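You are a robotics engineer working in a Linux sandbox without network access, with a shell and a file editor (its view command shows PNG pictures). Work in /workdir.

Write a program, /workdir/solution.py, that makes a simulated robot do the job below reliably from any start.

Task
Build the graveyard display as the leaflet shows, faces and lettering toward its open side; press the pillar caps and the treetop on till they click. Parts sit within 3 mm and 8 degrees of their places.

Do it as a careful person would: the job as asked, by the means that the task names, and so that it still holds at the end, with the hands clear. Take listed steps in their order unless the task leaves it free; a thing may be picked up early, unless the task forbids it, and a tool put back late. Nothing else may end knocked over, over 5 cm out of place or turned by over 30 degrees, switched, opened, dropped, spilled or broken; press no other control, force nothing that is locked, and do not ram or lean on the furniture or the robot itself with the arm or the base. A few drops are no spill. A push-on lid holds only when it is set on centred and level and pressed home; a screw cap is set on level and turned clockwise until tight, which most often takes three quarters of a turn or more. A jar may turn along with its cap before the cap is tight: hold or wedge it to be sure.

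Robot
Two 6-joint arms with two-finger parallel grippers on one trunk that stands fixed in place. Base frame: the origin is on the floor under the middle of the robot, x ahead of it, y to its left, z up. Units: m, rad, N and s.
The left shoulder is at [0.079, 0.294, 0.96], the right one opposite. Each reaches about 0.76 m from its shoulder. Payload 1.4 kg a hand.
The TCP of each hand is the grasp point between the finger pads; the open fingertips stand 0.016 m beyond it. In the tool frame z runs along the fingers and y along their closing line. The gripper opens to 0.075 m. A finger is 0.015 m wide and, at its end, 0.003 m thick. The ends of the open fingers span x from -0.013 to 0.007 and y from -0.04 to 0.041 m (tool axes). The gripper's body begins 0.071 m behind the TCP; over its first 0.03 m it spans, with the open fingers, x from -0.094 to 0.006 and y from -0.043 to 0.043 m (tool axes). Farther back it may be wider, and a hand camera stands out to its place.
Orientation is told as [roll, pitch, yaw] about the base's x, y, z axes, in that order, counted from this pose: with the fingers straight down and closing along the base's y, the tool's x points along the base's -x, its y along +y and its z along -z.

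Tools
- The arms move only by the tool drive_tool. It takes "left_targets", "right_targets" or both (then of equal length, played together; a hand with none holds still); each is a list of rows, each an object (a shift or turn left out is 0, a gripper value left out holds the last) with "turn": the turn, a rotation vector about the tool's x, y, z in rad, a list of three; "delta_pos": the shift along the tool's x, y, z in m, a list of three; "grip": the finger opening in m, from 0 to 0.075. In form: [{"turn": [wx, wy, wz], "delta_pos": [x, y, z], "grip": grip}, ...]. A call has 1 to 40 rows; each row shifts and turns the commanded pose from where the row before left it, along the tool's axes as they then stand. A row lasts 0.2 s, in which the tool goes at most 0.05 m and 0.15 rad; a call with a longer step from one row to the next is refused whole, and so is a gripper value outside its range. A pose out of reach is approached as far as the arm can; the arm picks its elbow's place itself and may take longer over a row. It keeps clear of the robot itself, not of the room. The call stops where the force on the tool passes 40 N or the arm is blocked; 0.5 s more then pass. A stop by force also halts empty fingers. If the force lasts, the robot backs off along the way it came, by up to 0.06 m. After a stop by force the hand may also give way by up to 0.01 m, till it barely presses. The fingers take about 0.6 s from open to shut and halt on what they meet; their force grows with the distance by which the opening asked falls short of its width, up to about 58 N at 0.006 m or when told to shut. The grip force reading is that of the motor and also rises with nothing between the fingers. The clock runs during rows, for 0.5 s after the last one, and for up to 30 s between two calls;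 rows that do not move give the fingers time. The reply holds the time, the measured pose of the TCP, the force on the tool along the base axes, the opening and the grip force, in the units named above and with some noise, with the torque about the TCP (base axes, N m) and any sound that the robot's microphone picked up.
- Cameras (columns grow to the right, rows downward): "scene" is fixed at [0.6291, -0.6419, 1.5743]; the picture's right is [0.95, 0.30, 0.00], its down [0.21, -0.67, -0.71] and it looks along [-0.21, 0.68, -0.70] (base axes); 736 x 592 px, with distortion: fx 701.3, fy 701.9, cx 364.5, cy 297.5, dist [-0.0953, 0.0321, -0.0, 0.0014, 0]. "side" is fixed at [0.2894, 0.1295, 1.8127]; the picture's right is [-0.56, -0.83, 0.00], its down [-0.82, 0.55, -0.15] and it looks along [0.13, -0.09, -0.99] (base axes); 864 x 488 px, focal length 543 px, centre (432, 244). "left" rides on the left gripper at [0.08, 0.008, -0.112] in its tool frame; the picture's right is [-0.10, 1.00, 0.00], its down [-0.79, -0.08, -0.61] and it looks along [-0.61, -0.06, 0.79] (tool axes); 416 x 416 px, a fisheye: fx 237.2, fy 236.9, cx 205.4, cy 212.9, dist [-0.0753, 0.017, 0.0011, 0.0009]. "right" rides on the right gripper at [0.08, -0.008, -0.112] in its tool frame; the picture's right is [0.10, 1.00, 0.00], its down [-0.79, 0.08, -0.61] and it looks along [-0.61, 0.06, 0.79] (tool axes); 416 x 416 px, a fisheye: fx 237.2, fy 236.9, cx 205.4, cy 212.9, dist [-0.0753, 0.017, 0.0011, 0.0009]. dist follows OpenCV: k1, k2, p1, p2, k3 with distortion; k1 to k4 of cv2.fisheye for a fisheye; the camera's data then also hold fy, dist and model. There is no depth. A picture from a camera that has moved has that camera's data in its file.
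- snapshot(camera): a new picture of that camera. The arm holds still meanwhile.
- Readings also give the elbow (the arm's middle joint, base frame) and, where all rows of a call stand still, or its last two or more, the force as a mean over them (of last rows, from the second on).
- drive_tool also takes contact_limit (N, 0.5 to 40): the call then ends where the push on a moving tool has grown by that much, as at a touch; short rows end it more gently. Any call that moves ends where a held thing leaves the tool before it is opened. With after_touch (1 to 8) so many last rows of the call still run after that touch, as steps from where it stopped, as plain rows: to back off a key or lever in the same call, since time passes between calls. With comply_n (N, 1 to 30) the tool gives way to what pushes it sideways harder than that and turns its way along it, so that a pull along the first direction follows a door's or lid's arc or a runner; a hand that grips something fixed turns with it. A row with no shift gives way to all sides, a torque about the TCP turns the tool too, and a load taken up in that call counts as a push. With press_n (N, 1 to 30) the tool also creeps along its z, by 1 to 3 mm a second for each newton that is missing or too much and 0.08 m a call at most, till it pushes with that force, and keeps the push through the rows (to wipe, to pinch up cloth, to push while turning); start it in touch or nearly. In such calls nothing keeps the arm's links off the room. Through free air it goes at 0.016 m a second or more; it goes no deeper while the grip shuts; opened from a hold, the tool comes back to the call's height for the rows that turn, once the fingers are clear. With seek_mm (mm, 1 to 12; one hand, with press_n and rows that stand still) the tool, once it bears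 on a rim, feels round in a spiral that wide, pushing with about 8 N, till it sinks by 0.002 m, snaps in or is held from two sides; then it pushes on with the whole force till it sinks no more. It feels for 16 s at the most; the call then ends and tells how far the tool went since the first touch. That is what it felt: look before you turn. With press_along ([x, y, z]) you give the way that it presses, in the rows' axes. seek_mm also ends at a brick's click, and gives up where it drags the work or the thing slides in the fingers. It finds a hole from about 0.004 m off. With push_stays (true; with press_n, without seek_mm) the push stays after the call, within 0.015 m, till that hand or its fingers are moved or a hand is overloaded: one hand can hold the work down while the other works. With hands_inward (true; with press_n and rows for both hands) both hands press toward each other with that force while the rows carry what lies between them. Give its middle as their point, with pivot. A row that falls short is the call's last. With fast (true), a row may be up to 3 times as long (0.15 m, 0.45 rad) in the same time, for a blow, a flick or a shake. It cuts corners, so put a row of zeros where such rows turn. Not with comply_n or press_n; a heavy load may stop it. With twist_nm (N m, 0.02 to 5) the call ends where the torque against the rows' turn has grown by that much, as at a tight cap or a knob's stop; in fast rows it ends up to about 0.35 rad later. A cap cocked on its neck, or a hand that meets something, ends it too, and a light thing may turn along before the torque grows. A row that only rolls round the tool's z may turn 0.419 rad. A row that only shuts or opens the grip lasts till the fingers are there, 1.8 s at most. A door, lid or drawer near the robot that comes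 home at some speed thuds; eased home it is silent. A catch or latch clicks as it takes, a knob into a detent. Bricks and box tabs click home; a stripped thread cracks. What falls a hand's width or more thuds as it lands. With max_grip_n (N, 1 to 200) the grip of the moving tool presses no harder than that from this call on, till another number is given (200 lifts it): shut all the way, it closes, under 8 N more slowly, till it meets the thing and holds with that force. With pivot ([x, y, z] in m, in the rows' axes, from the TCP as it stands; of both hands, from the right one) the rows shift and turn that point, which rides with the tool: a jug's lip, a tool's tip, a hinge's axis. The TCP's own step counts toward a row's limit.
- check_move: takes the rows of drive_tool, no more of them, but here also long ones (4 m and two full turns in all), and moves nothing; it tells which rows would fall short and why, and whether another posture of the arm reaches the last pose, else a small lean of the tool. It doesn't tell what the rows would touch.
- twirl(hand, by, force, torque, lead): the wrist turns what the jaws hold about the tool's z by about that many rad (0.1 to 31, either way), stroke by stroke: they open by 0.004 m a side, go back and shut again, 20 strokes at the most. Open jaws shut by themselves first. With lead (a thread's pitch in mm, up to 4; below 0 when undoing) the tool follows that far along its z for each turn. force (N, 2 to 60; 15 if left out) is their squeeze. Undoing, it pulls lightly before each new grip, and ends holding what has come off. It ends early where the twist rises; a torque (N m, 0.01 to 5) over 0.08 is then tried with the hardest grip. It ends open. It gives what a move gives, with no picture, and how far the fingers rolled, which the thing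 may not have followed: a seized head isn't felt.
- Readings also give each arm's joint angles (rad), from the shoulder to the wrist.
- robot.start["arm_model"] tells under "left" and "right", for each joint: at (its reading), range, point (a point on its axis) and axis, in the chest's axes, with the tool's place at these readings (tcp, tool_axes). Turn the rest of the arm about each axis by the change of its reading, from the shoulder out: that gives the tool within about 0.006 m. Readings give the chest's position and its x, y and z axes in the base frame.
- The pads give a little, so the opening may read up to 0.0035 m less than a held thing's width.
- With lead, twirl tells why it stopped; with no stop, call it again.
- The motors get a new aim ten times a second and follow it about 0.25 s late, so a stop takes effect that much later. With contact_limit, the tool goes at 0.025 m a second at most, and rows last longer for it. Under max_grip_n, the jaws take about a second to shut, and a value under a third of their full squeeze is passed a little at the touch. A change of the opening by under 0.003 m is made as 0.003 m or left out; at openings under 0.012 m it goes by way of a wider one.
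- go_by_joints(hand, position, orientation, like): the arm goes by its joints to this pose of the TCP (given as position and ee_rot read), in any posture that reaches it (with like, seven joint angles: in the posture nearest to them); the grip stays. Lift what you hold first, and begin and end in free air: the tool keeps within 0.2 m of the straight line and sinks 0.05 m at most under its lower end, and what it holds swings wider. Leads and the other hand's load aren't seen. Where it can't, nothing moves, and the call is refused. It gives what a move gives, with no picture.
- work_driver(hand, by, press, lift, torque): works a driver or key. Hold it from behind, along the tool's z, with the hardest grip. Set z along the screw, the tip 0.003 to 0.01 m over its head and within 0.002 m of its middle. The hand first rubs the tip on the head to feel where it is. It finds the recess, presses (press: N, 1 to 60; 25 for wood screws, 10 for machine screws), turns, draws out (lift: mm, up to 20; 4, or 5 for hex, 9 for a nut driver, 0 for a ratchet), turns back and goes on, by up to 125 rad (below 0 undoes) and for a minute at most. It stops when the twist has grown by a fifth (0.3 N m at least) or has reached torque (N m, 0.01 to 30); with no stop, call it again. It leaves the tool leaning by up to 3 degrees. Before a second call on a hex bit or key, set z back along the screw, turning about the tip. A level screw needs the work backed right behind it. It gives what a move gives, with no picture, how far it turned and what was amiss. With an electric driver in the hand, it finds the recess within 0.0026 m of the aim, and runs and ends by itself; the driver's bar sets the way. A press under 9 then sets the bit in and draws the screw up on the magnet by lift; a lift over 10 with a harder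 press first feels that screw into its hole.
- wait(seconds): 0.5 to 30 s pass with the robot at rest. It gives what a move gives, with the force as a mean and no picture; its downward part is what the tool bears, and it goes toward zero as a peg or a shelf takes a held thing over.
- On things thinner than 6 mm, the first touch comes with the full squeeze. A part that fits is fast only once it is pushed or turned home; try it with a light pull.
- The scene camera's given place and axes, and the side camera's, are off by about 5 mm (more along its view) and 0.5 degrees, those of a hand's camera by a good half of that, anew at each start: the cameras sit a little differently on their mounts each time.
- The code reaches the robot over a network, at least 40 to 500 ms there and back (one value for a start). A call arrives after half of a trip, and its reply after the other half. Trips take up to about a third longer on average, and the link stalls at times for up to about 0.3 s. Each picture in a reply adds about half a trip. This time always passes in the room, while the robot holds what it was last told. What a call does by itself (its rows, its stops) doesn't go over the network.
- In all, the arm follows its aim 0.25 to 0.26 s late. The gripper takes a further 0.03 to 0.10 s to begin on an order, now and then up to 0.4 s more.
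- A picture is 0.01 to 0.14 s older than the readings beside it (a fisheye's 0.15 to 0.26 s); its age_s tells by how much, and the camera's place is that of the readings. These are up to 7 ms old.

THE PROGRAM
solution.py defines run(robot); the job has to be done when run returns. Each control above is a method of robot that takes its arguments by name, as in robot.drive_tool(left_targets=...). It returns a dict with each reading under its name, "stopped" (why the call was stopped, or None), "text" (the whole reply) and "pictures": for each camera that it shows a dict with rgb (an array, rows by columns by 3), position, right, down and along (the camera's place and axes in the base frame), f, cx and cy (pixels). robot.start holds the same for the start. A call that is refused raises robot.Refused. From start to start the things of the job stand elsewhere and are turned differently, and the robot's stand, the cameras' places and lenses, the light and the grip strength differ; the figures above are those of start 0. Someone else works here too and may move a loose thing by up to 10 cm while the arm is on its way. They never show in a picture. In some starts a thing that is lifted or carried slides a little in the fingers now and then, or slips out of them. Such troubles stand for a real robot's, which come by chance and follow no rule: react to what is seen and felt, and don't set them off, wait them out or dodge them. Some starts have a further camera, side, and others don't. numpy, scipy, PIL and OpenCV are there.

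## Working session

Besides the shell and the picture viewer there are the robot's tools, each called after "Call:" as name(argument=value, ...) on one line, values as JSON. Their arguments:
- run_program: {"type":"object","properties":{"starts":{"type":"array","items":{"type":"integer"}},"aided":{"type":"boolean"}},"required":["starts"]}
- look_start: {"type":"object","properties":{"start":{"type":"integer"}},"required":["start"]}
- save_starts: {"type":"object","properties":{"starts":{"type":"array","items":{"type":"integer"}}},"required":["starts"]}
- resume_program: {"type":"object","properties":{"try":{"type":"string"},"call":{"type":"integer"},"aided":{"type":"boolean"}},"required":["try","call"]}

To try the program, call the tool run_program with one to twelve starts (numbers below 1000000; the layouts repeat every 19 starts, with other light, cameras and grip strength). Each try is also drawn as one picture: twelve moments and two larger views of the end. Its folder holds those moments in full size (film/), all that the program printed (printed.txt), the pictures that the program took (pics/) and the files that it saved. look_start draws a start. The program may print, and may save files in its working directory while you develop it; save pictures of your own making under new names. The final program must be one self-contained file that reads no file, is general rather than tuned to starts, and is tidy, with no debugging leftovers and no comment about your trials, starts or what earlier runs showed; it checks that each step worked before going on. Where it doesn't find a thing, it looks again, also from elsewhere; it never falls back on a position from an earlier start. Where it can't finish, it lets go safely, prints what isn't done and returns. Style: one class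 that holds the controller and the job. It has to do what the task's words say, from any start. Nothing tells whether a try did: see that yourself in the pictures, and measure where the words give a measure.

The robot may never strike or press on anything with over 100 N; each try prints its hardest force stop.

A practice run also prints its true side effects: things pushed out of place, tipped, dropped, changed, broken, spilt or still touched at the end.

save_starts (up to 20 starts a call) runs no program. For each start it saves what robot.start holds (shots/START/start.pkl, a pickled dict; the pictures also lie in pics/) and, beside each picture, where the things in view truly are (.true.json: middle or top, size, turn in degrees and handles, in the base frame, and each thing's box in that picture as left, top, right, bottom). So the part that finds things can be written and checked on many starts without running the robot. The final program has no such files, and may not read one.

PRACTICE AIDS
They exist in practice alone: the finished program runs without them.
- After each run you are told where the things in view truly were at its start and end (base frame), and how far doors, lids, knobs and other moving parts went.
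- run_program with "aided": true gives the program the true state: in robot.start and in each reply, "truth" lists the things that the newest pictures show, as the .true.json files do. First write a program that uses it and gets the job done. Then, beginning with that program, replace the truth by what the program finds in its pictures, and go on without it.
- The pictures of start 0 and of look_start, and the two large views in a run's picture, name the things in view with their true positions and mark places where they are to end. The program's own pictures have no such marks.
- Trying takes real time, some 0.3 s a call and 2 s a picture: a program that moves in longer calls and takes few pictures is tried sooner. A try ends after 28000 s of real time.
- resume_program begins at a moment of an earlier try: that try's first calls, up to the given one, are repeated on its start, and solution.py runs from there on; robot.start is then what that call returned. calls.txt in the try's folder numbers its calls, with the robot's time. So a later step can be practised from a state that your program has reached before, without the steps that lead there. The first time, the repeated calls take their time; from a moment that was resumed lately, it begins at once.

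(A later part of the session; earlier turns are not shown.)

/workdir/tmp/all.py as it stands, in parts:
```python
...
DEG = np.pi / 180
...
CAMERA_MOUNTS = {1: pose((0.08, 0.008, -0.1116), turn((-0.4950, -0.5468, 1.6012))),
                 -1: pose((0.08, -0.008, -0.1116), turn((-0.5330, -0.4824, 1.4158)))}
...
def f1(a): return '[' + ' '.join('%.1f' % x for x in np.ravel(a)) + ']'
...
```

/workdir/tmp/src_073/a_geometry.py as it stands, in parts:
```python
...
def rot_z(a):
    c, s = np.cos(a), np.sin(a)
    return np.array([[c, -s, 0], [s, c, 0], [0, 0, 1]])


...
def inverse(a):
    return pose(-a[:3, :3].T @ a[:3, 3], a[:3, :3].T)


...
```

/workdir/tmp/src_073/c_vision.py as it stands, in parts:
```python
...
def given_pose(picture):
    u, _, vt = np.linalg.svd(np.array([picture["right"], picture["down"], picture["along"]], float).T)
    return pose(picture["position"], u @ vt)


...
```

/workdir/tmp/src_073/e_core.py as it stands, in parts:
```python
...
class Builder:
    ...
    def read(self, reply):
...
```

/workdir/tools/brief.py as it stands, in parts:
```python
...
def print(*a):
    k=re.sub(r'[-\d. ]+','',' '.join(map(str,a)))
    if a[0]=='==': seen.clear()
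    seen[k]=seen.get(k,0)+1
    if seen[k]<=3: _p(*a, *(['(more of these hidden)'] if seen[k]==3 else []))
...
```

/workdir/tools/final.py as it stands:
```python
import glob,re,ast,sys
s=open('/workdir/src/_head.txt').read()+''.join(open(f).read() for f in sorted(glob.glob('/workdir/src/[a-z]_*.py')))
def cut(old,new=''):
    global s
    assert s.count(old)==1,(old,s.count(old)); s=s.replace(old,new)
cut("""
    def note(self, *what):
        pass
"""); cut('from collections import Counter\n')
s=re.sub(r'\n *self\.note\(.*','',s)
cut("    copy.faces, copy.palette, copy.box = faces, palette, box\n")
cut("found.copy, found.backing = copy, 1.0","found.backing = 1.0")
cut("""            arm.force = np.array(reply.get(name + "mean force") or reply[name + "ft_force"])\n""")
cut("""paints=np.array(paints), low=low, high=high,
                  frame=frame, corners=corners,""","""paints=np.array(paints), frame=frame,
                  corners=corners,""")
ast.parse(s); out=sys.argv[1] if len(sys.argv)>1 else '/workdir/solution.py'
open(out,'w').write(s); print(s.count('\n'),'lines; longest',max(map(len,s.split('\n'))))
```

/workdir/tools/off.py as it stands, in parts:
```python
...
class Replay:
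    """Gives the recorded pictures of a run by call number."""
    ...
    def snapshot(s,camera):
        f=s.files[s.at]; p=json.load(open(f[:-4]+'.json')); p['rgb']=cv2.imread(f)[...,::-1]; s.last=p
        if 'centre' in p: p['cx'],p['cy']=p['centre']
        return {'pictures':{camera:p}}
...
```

View /workdir/tmp/a.png

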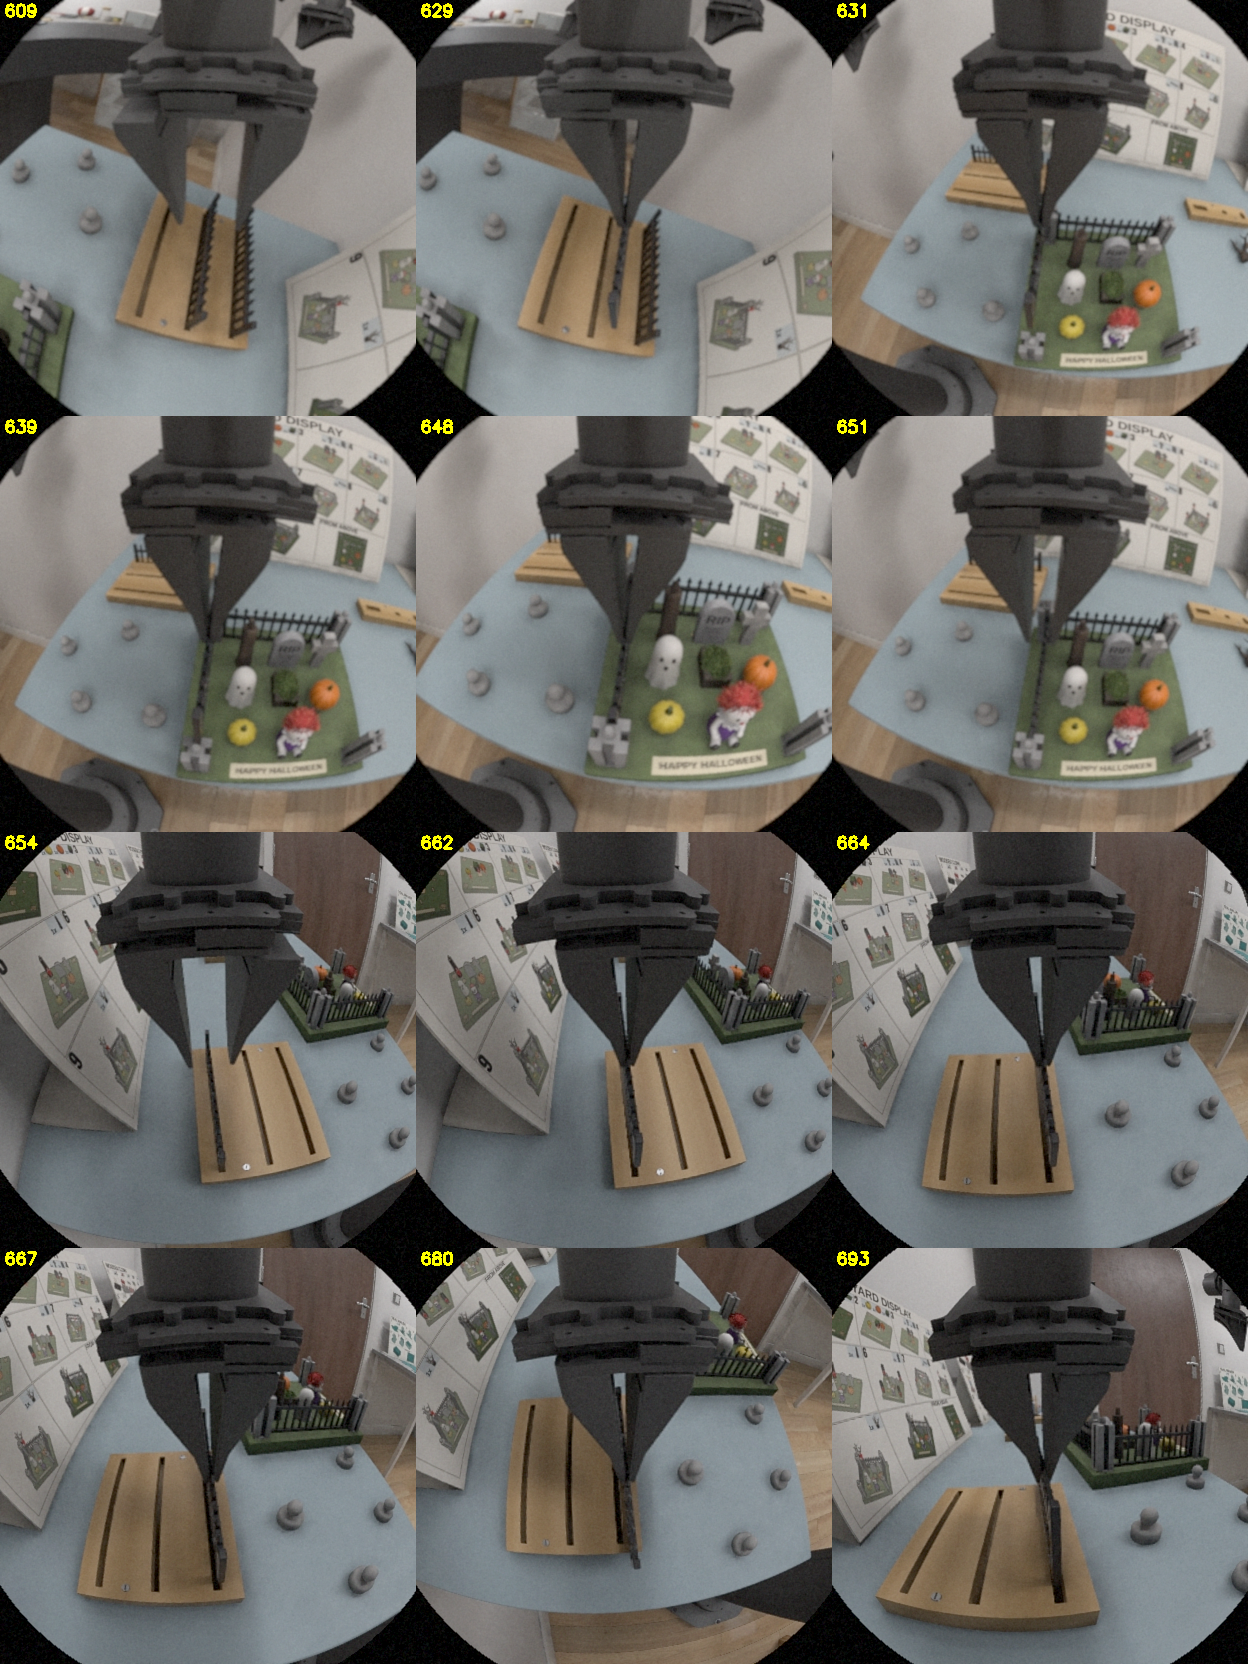

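```bash
cd /workdir && ls runs/074_start368; cat tmp/held.py | head -50; cat > tmp/t321.py <<'E'
exec(open('/workdir/tools/off.py').read())
R=Replay('074_start368')
for n in (654,662,664,667,680,693):
    R.at=n; p=R.snapshot('left')['pictures']['left']; T=given_pose(p)@inverse(CAMERA_MOUNTS[1]); r=rot_z(45*DEG)@T[:3,:3]
    print(n,R.files[n][-14:],f1(T[:3,3]*1e3),'pitch %.1f side %.1f'%(np.arctan2(r[0,2],-r[2,2])/DEG,np.arcsin(r[1,2])/DEG))
E
python tmp/t321.py; sed -n 660,709p runs/074_start368/calls.txt | awk '{printf "%s:%s%s ", $1,$2,($4=="snapshot"?"S":"")}'
```

```text
calls.txt
film
film.png
pics
printed.txt
solution.py
exec(open('/workdir/tools/off.py').read())
def shot3(s,R,n,gap=.003):
    R.at=n; name='left' if 'left' in R.files[n] else 'right'; arm=s.arms[name=='right']; p=R.snapshot(name)['pictures'][name]
    arm.position=(inverse(arm_root(arm.side)) @ given_pose(p) @ inverse(CAMERA_MOUNTS[arm.side]))[:3,3]; arm.gap=gap; arm.way=np.zeros(6); s.wander(arm,.5); return shot(s,R,arm,n)
def hold(s,R,n,tilt,x=0):
    v=shot3(s,R,n); arm=v.arm; t=min(s.all('fence'),key=lambda t:norm(s.where(t)[:3,3]-s.where(arm)[:3,3]))
    held=pose((x,0,.039),hand_turn(0,tilt*DEG))@pose(-PAD_SPOTS[0])
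    s.reset(t,arm,inverse(held),(1.5,.25,2.5,.7,4,.7),PAD_SPOTS[0]); arm.held=t; arm.pinch=PAD_SPOTS[0]; return arm,t
def tell(s,arm,t):
    p=t.place; print('   -> in-plane %.1f'%(np.arctan2(-p[0,2],-p[2,2])/DEG), 'pinch in fence', f1(apply(inverse(p),arm.pinch)*1e3), 'sd',f1(np.sqrt(np.diag(s.covariance[t.slot,t.slot]))/UNITS))
654 s/710_left.png [511.6 175.2 837.8] pitch 9.3 side 0.1
662 s/718_left.png [513.9 170.8 836.4] pitch 9.2 side -0.4
664 s/721_left.png [462.0 115.6 826.2] pitch 13.8 side -2.5
667 s/724_left.png [462.2 117.1 805.0] pitch 12.5 side -2.9
680 s/737_left.png [447.7 124.5 807.1] pitch -14.7 side -3.2
693 s/750_left.png [467.4 114.2 793.5] pitch 35.9 side 0.2
660:1340.2 661:1342.4 662:1342.5S 663:1346.2 664:1346.3S 665:1348.9 666:1351.7 667:1351.7S 668:1355.5 669:1358.0 670:1359.1 671:1361.5 672:1362.4 673:1364.7 674:1365.9 675:1366.7 676:1367.9 677:1368.7 678:1369.4 679:1370.2 680:1370.2S 681:1373.7 682:1376.1 683:1377.2 684:1379.6 685:1380.8 686:1383.2 687:1384.5 688:1387.1 689:1388.5 690:1391.0 691:1392.4 692:1395.3 693:1395.4S 694:1399.2 695:1401.8 696:1403.2 697:1405.7 698:1407.1 699:1409.7 700:1411.0 701:1413.6 702:1415.0 703:1417.5 704:1419.3 705:1421.0 706:1427.6 707:1428.6 708:1430.5 709:1439.1 
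```

Call:
save_starts(starts=[368])

```text
shots/368: start.pkl, pics/000_scene.true.json, pics/000_right.true.json, pics/000_left.true.json, pics/000_side.true.json
```

```bash
cd /workdir && cat tmp/t219.py | head -30; ls runs/074_start368/pics | head -12; grep -n "def model_spread" -A22 src/c_vision*.py; grep -n "^def match" -A75 src/c_vision.py
```

```text
exec(open('/workdir/tmp/held.py').read())
import re
ims=[]
for run in sys.argv[1:]:
    s=load(run); R=Replay(run); s.pics=False; s.say=lambda *a:None; L=open(f'/workdir/runs/{run}/printed.txt').read().split('\n'); seqs=[]
    for l in L:
        m=re.match(r'(\d+) TRIAL .* (\d+) tilt (\d+)',l)
        if m: seqs.append([int(m[3]),[]])
        m=re.match(r'(\d+)\s+fence.* held',l)
        if m and seqs and int(m[1]) in R.files and int(m[1]) not in seqs[-1][1]: seqs[-1][1].append(int(m[1]))
    for tilt,ns in seqs:
        if not ns: continue
        arm,t=hold(s,R,ns[0],tilt); out=[]
        for n in ns[:4]:
            v=shot3(s,R,n)
            try: s.track_held(v)
            except RuntimeError as e: out.append('FAIL'); continue
            p=t.place; out.append('%d: %5.1f %s'%(n,np.arctan2(-p[0,2],-p[2,2])/DEG,f1(apply(inverse(p),arm.pinch)[::2]*1e3)))
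            if n==ns[min(2,len(ns)-1)]:
                f=s.fit(v,t); b=f.copy.box; k=2.2; ims.append(np.hstack([show(v.image[b[1]:b[3],b[0]:b[2]],k,.55),show(f.copy.painting,k,.55)])[-330:])
        print(tilt,' | '.join(out)); arm.held=None; s.lose(t); t.parent=None
H=max(i.shape[0] for i in ims); ims=[np.pad(i,((0,H-i.shape[0]),(0,4),(0,0))) for i in ims]; rows=[np.hstack(ims[k:k+8]) for k in range(0,len(ims),8)]; W=max(r.shape[1] for r in rows)
cv2.imwrite('/workdir/tmp/a.png',np.vstack([np.pad(r,((0,4),(0,W-r.shape[1]),(0,0))) for r in rows]))
000_left.json
000_left.png
000_right.json
000_right.png
000_scene.json
000_scene.png
000_side.json
000_side.png
006_left.json
006_left.png
009_left.json
009_left.png
src/c_vision.py:262:def model_spread(thing, place):
src/c_vision.py-263-    """Covariance of the error that a thing's imperfect model leaves in its fitted pose."""
src/c_vision.py-264-    middle = apply(place, thing.shape.middle)
src/c_vision.py-265-    rough, radius = thing.kind.rough, thing.shape.radius
src/c_vision.py-266-    spread = np.diag([(0.8 * rough) ** 2] * 3 + [(2 * rough / radius) ** 2] * 3)
src/c_vision.py-267-    spread[:3, :3] += np.outer(middle, middle) * (3 * rough / radius) ** 2
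src/c_vision.py-268-    if thing.kind.turns == ROUND:
src/c_vision.py-269-        spread[3:, 3:] += np.outer(place[:3, 2], place[:3, 2]) * 100
src/c_vision.py-270-    if thing.kind.name == "fence":
src/c_vision.py-271-        near_post = min(apply(place, [(-0.06, 0, 0.022), (0.06, 0, 0.022)]), key=norm)
src/c_vision.py-272-        edge_on = np.exp(-(place[:3, 1] @ middle / norm(middle) / 0.3) ** 2)
src/c_vision.py-273-        swing = lever(middle - near_post)[:, 3:] @ place[:3, 1] * 0.3 * edge_on
src/c_vision.py-274-        spread += np.outer(swing, swing)
src/c_vision.py-275-    back = lever(place[:3, 3] - middle)
src/c_vision.py-276-    return back @ spread @ back.T
src/c_vision.py-277-
src/c_vision.py-278-
src/c_vision.py-279-def about_middle(shape, place, spreads):
src/c_vision.py-280-    """Covariance of a shape's pose if it may shift by so many mm and turn about its middle by so many degrees."""
src/c_vision.py-281-    back = lever(-place[:3, :3] @ shape.middle)
src/c_vision.py-282-    return back @ np.diag((spreads * UNITS) ** 2) @ back.T
src/c_vision.py-283-
src/c_vision.py-284-
231:def match(view, bodies, box, levels):
232-    """Nudge the bodies that have a prior (mean pose and information) until their drawing fits the view.
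233-
234-    levels lists the extra blur of each round, in pixels. Each such body gets its evidence."""
235-    lens = view.lens
236-    area = np.s_[box[1]:box[3], box[0]:box[2]]
237-    sharp = view.image[area]
238-    usable = view.usable[area].astype(np.float32)
239-    palette = make_palette(bodies, view)
240-    for extra in levels:
241-        image = blurred(sharp, extra) if extra else sharp
242-        nearness, faces = draw(lens, bodies, box, fine=extra < 1.2)
243-        copy = imitate(image, usable, faces, palette, np.hypot(lens.blur, extra), 3.0 + 3 * extra,
244-                       3 if palette.light is None else 1, freedom=1 / (1 + extra * extra))
245-        for index, body in enumerate(bodies):
246-            if body.prior is None:
247-                continue
248-            normal, pull = pose_equations(lens, box, nearness, faces, palette, copy, index, body.place[:3, 3])
249-            trust = 0.05 / (1 + extra)
250-            keep = np.linalg.inv(np.eye(6) + 0.7 * trust * normal @ body.roughness(body.place))
251-            information = 0.35 * trust * (keep @ normal + normal @ keep.T)
252-            body.evidence = Record(place=body.place, information=information, pull=trust * keep @ pull)
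253-            mean, firmness = body.prior
254-            step = np.linalg.solve(information + firmness, body.evidence.pull + firmness @ difference(mean, body.place))
255-            limit = (1.5 + 1.5 * extra) * norm(body.place[:3, 3]) / lens.fx
256-            moved = norm(np.cross(step[:3], body.place[:3, 3])) / norm(body.place[:3, 3])
257-            body.place = nudged(body.place, step * min(1.0, limit / (moved + 0.5 * body.shape.radius * norm(step[3:]) + 1e-9)))
258-    copy.faces, copy.palette, copy.box = faces, palette, box
259-    return copy
260-
261-
262-def model_spread(thing, place):
263-    """Covariance of the error that a thing's imperfect model leaves in its fitted pose."""
264-    middle = apply(place, thing.shape.middle)
265-    rough, radius = thing.kind.rough, thing.shape.radius
266-    spread = np.diag([(0.8 * rough) ** 2] * 3 + [(2 * rough / radius) ** 2] * 3)
267-    spread[:3, :3] += np.outer(middle, middle) * (3 * rough / radius) ** 2
268-    if thing.kind.turns == ROUND:
269-        spread[3:, 3:] += np.outer(place[:3, 2], place[:3, 2]) * 100
270-    if thing.kind.name == "fence":
271-        near_post = min(apply(place, [(-0.06, 0, 0.022), (0.06, 0, 0.022)]), key=norm)
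272-        edge_on = np.exp(-(place[:3, 1] @ middle / norm(middle) / 0.3) ** 2)
273-        swing = lever(middle - near_post)[:, 3:] @ place[:3, 1] * 0.3 * edge_on
274-        spread += np.outer(swing, swing)
275-    back = lever(place[:3, 3] - middle)
276-    return back @ spread @ back.T
277-
278-
279-def about_middle(shape, place, spreads):
280-    """Covariance of a shape's pose if it may shift by so many mm and turn about its middle by so many degrees."""
281-    back = lever(-place[:3, :3] @ shape.middle)
282-    return back @ np.diag((spreads * UNITS) ** 2) @ back.T
283-
284-
285-def sighting(origin, frame, place, information, pull=np.zeros(6)):
286-    """Evidence on a frame's pose as seen from origin, taken at a pose near the true one."""
287-    return Record(origin=origin, frame=frame, place=place, information=information, pull=pull)
288-
289-
```

```bash
cd /workdir; ls; ls src tools; wc -l src/*
```

```text
pics
runs
shots
solution.py
src
start0
tmp
tools
src:
_head.txt
a_geometry.py
b_shapes.py
b_things.py
c_vision.py
c_vision2.py
d_arms.py
d_grasps.py
e_core.py
f_find.py
g_plan.py
h_handle.py
i_job.py
z_run.py

tools:
base.py
brief.py
dev.py
dry.py
ed.py
ends.py
final.py
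lab.py
lab2.py
last.py
last.sh
lines.sh
measure.py
mk.sh
mont.py
off.py
pic.py
plot.py
pull.sh
pulls.py
refine.py
res.sh
res3.sh
stats.py
sv.py
tile.py
tries.py
troubles.py
     6 src/_head.txt
   105 src/a_geometry.py
   122 src/b_shapes.py
   237 src/b_things.py
   289 src/c_vision.py
   174 src/c_vision2.py
   115 src/d_arms.py
   202 src/d_grasps.py
   445 src/e_core.py
   403 src/f_find.py
   370 src/g_plan.py
   460 src/h_handle.py
   262 src/i_job.py
     4 src/z_run.py
  3194 total
```

```bash
cd /workdir; python tools/final.py; ls -la solution.py; cat src/d_arms.py
```

```text
3156 lines; longest 144
-rw-r--r-- 1 agent agent 178776 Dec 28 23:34 solution.py
# ---------------------------------------------------------------- the arms

JOINT_LOW = np.array([-2.583, -1.536, 0.035, -1.536, 0.035, -2.059])
JOINT_HIGH = np.array([3.019, 2.059, 3.054, 1.536, 3.107, 2.059])
JOINT_READINGS = [0, 1, 3, 4, 5, 6]
JOINT_LAG = np.array([4.3, 18.0, 9.0, 10.5, 8.8, 7.6]) * 1e-3
JOINT_PLAY = np.array([2.7, 1.5, 1.5, 1.5, 1.5, 1.5]) * 1e-3
AIM_NOISE = np.diag(np.repeat([0.5 * MM, 0.0025], 3) ** 2)
UPPER_ARM, FOREARM, ELBOW_BEND = 0.264, np.hypot(0.245, 0.06), np.arctan2(0.06, 0.245)
WRIST_TO_TOOL = np.array([0.044, 0, 0.1664])
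LINKS = np.array([pose(offset) for offset in ((0, 0, 0), (0.02, 0, 0), (0, 0, UPPER_ARM), (-0.06, 0, 0.245),
                                              (0, 0, 0.074), (0, 0, 0), WRIST_TO_TOOL)])
JOINT_AXES = np.array([2, 1, 1, 1, 0, 2])
JOINT_STIFFNESS = np.array([80.0, 80.0, 75.0, 10.0, 10.0, 10.0])
LINK_MASSES = [(1, (0, 0, 0.13), 1.2), (2, (-0.05, 0, 0.12), 0.9), (3, (0, 0, 0.06), 0.4), (4, (0, 0, 0.03), 0.35),
               (5, (0.005, 0, 0.07), 0.7)]
CAMERA_MOUNTS = {1: pose((0.08, 0.008, -0.1116), turn((-0.4950, -0.5468, 1.6012))),
                 -1: pose((0.08, -0.008, -0.1116), turn((-0.5330, -0.4824, 1.4158)))}
DOWNWARD = np.diag([-1.0, 1.0, -1.0])

# What lies between a joint's reading and its true angle, in mrad, as mean and spread: wander with the
# posture, offset, sag per N m, play against the last motion, and play taken up by the wrist's weight.
FLAW_MEANS = np.r_[np.zeros(12), 0.74, 0, 5, 6, -2.7, -0.8, -0.1, -0.4, -1.2, -0.8, 2.2, 0.9, 0.7] * 1e-3
FLAW_SPREADS = np.r_[0.6, 0.6, 0.7, 1.5, 1.5, 1.5, 7, 9, 9, 40, 25, 40, 0.3, 0.7, 1.4, 6, 0.9, 0.5, 0.4, 0.6, 0.8, 0.8,
                     1, 0.7, 0.7] * 1e-3

# How far a joint trails its command, in mrad: friction at no load and per N m, and sag per N m of the three pitch joints.
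FRICTION = np.array([(4.3, 4.5, 3.5, 10.3, 8.3, 7.6), (0, 1.32, 1.1, 0.5, 4, 0)]) * 1e-3
LAG_MEANS = np.r_[np.ones(6), -0.3e-3, -0.55e-3, -2e-3]
LAG_SPREADS = np.r_[np.full(6, 0.13), 0.2e-3, 0.4e-3, 3e-3]


def arm_root(side):
    return pose((0.06, 0.3 * side, 0.96))


def arm_frames(side, q):
    """The frames of the six joints and of the tool, from the arm's root, for one or many sets of angles."""
    angles = (np.asarray(q) - [0, 0, 0, 0, np.pi / 2, 0]) * [-side, 1, 1, 1, -side, -side]
    frames = np.broadcast_to(LINKS, angles.shape[:-1] + LINKS.shape).copy()
    joints, i, j = np.arange(6), (JOINT_AXES + 1) % 3, (JOINT_AXES + 2) % 3
    frames[..., joints, i, i] = frames[..., joints, j, j] = np.cos(angles)
    frames[..., joints, j, i], frames[..., joints, i, j] = np.sin(angles), -np.sin(angles)
    for k in range(1, 7):
        frames[..., k, :, :] = frames[..., k - 1, :, :] @ frames[..., k, :, :]
    return frames


def joint_axes(side, frames):
    return np.array([-side * UP, frames[1, :3, 1], frames[2, :3, 1], frames[3, :3, 1], -side * frames[4, :3, 0],
                     -side * frames[5, :3, 2]])


def arm_jacobian(side, frames):
    axes = joint_axes(side, frames)
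    return np.vstack([np.cross(axes, frames[6, :3, 3] - frames[:6, :3, 3]).T, axes.T])


def solve_arm(side, tools):
    """Joint angles for tool poses given from the arm's root, and how much the stretched arm has to spare."""
    turns = tools[..., :3, :3]
    wrist = tools[..., :3, 3] - turns @ WRIST_TO_TOOL
    bearing = np.arctan2(wrist[..., 1], wrist[..., 0])
    c, s = np.cos(bearing)[..., None], np.sin(bearing)[..., None]
    ahead, across = c * turns[..., 0, :] + s * turns[..., 1, :], c * turns[..., 1, :] - s * turns[..., 0, :]
    swing = np.arcsin(np.clip(-across[..., 2], -1, 1))
    pitch = np.arctan2(ahead[..., 2], turns[..., 2, 2]) % (2 * np.pi)
    roll = np.arctan2(across[..., 0], across[..., 1])
    x = np.hypot(wrist[..., 0], wrist[..., 1]) - 0.02 - 0.074 * np.sin(pitch)
    y = wrist[..., 2] - 0.074 * np.cos(pitch)
    span = np.hypot(x, y)
    bend = np.arccos(np.clip((span ** 2 - UPPER_ARM ** 2 - FOREARM ** 2) / (2 * UPPER_ARM * FOREARM), -1, 1))
    shoulder = np.arctan2(x, y) - np.arctan2(FOREARM * np.sin(bend), UPPER_ARM + FOREARM * np.cos(bend))
    q = np.stack([-side * bearing, shoulder, bend + ELBOW_BEND, pitch - shoulder - bend - ELBOW_BEND,
                  np.pi / 2 - side * swing, -side * roll], -1)
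    return q, UPPER_ARM + FOREARM - span


def joint_loads(side, q):
    frames = arm_frames(side, q)
    moments = np.zeros((6, 3))
    for link, centre, mass in LINK_MASSES:
        moments[:link + 1] += 9.81 * mass * (apply(frames[link], centre) - frames[:link + 1, :3, 3])
    axes = joint_axes(side, frames)
    return moments[:, 0] * axes[:, 1] - moments[:, 1] * axes[:, 0]


def flaw_table(side, q, way):
    """The matrix that turns an arm's flaws into errors of its joint angles."""
    load = joint_loads(side, q)
    return np.hstack([np.eye(6), np.eye(6), np.diag(load)[:, 1:5], np.diag(way), np.diag(np.tanh(load / 0.03))[:, 3:]])


def lag_table(side, q, way):
    """The matrix that turns an arm's lags into the lead that each joint's command needs."""
    load = joint_loads(side, q)
    return np.hstack([np.diag(way * (FRICTION[0] + FRICTION[1] * np.abs(load))), np.diag(load)[:, 1:4]])


def hand_turn(bearing, tilt):
    """A hand that points down, then is tilted so that its fingers reach out toward the bearing."""
    return rot_z(bearing) @ rot_y(-tilt) @ DOWNWARD


def lever(offset):
    """The matrix that carries a nudge about one point over to a point this far from it."""
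    out = np.eye(6)
    out[:3, 3:] = -skew(offset)
    return out


def both(rotation):
    return np.kron(np.eye(2), rotation)
```

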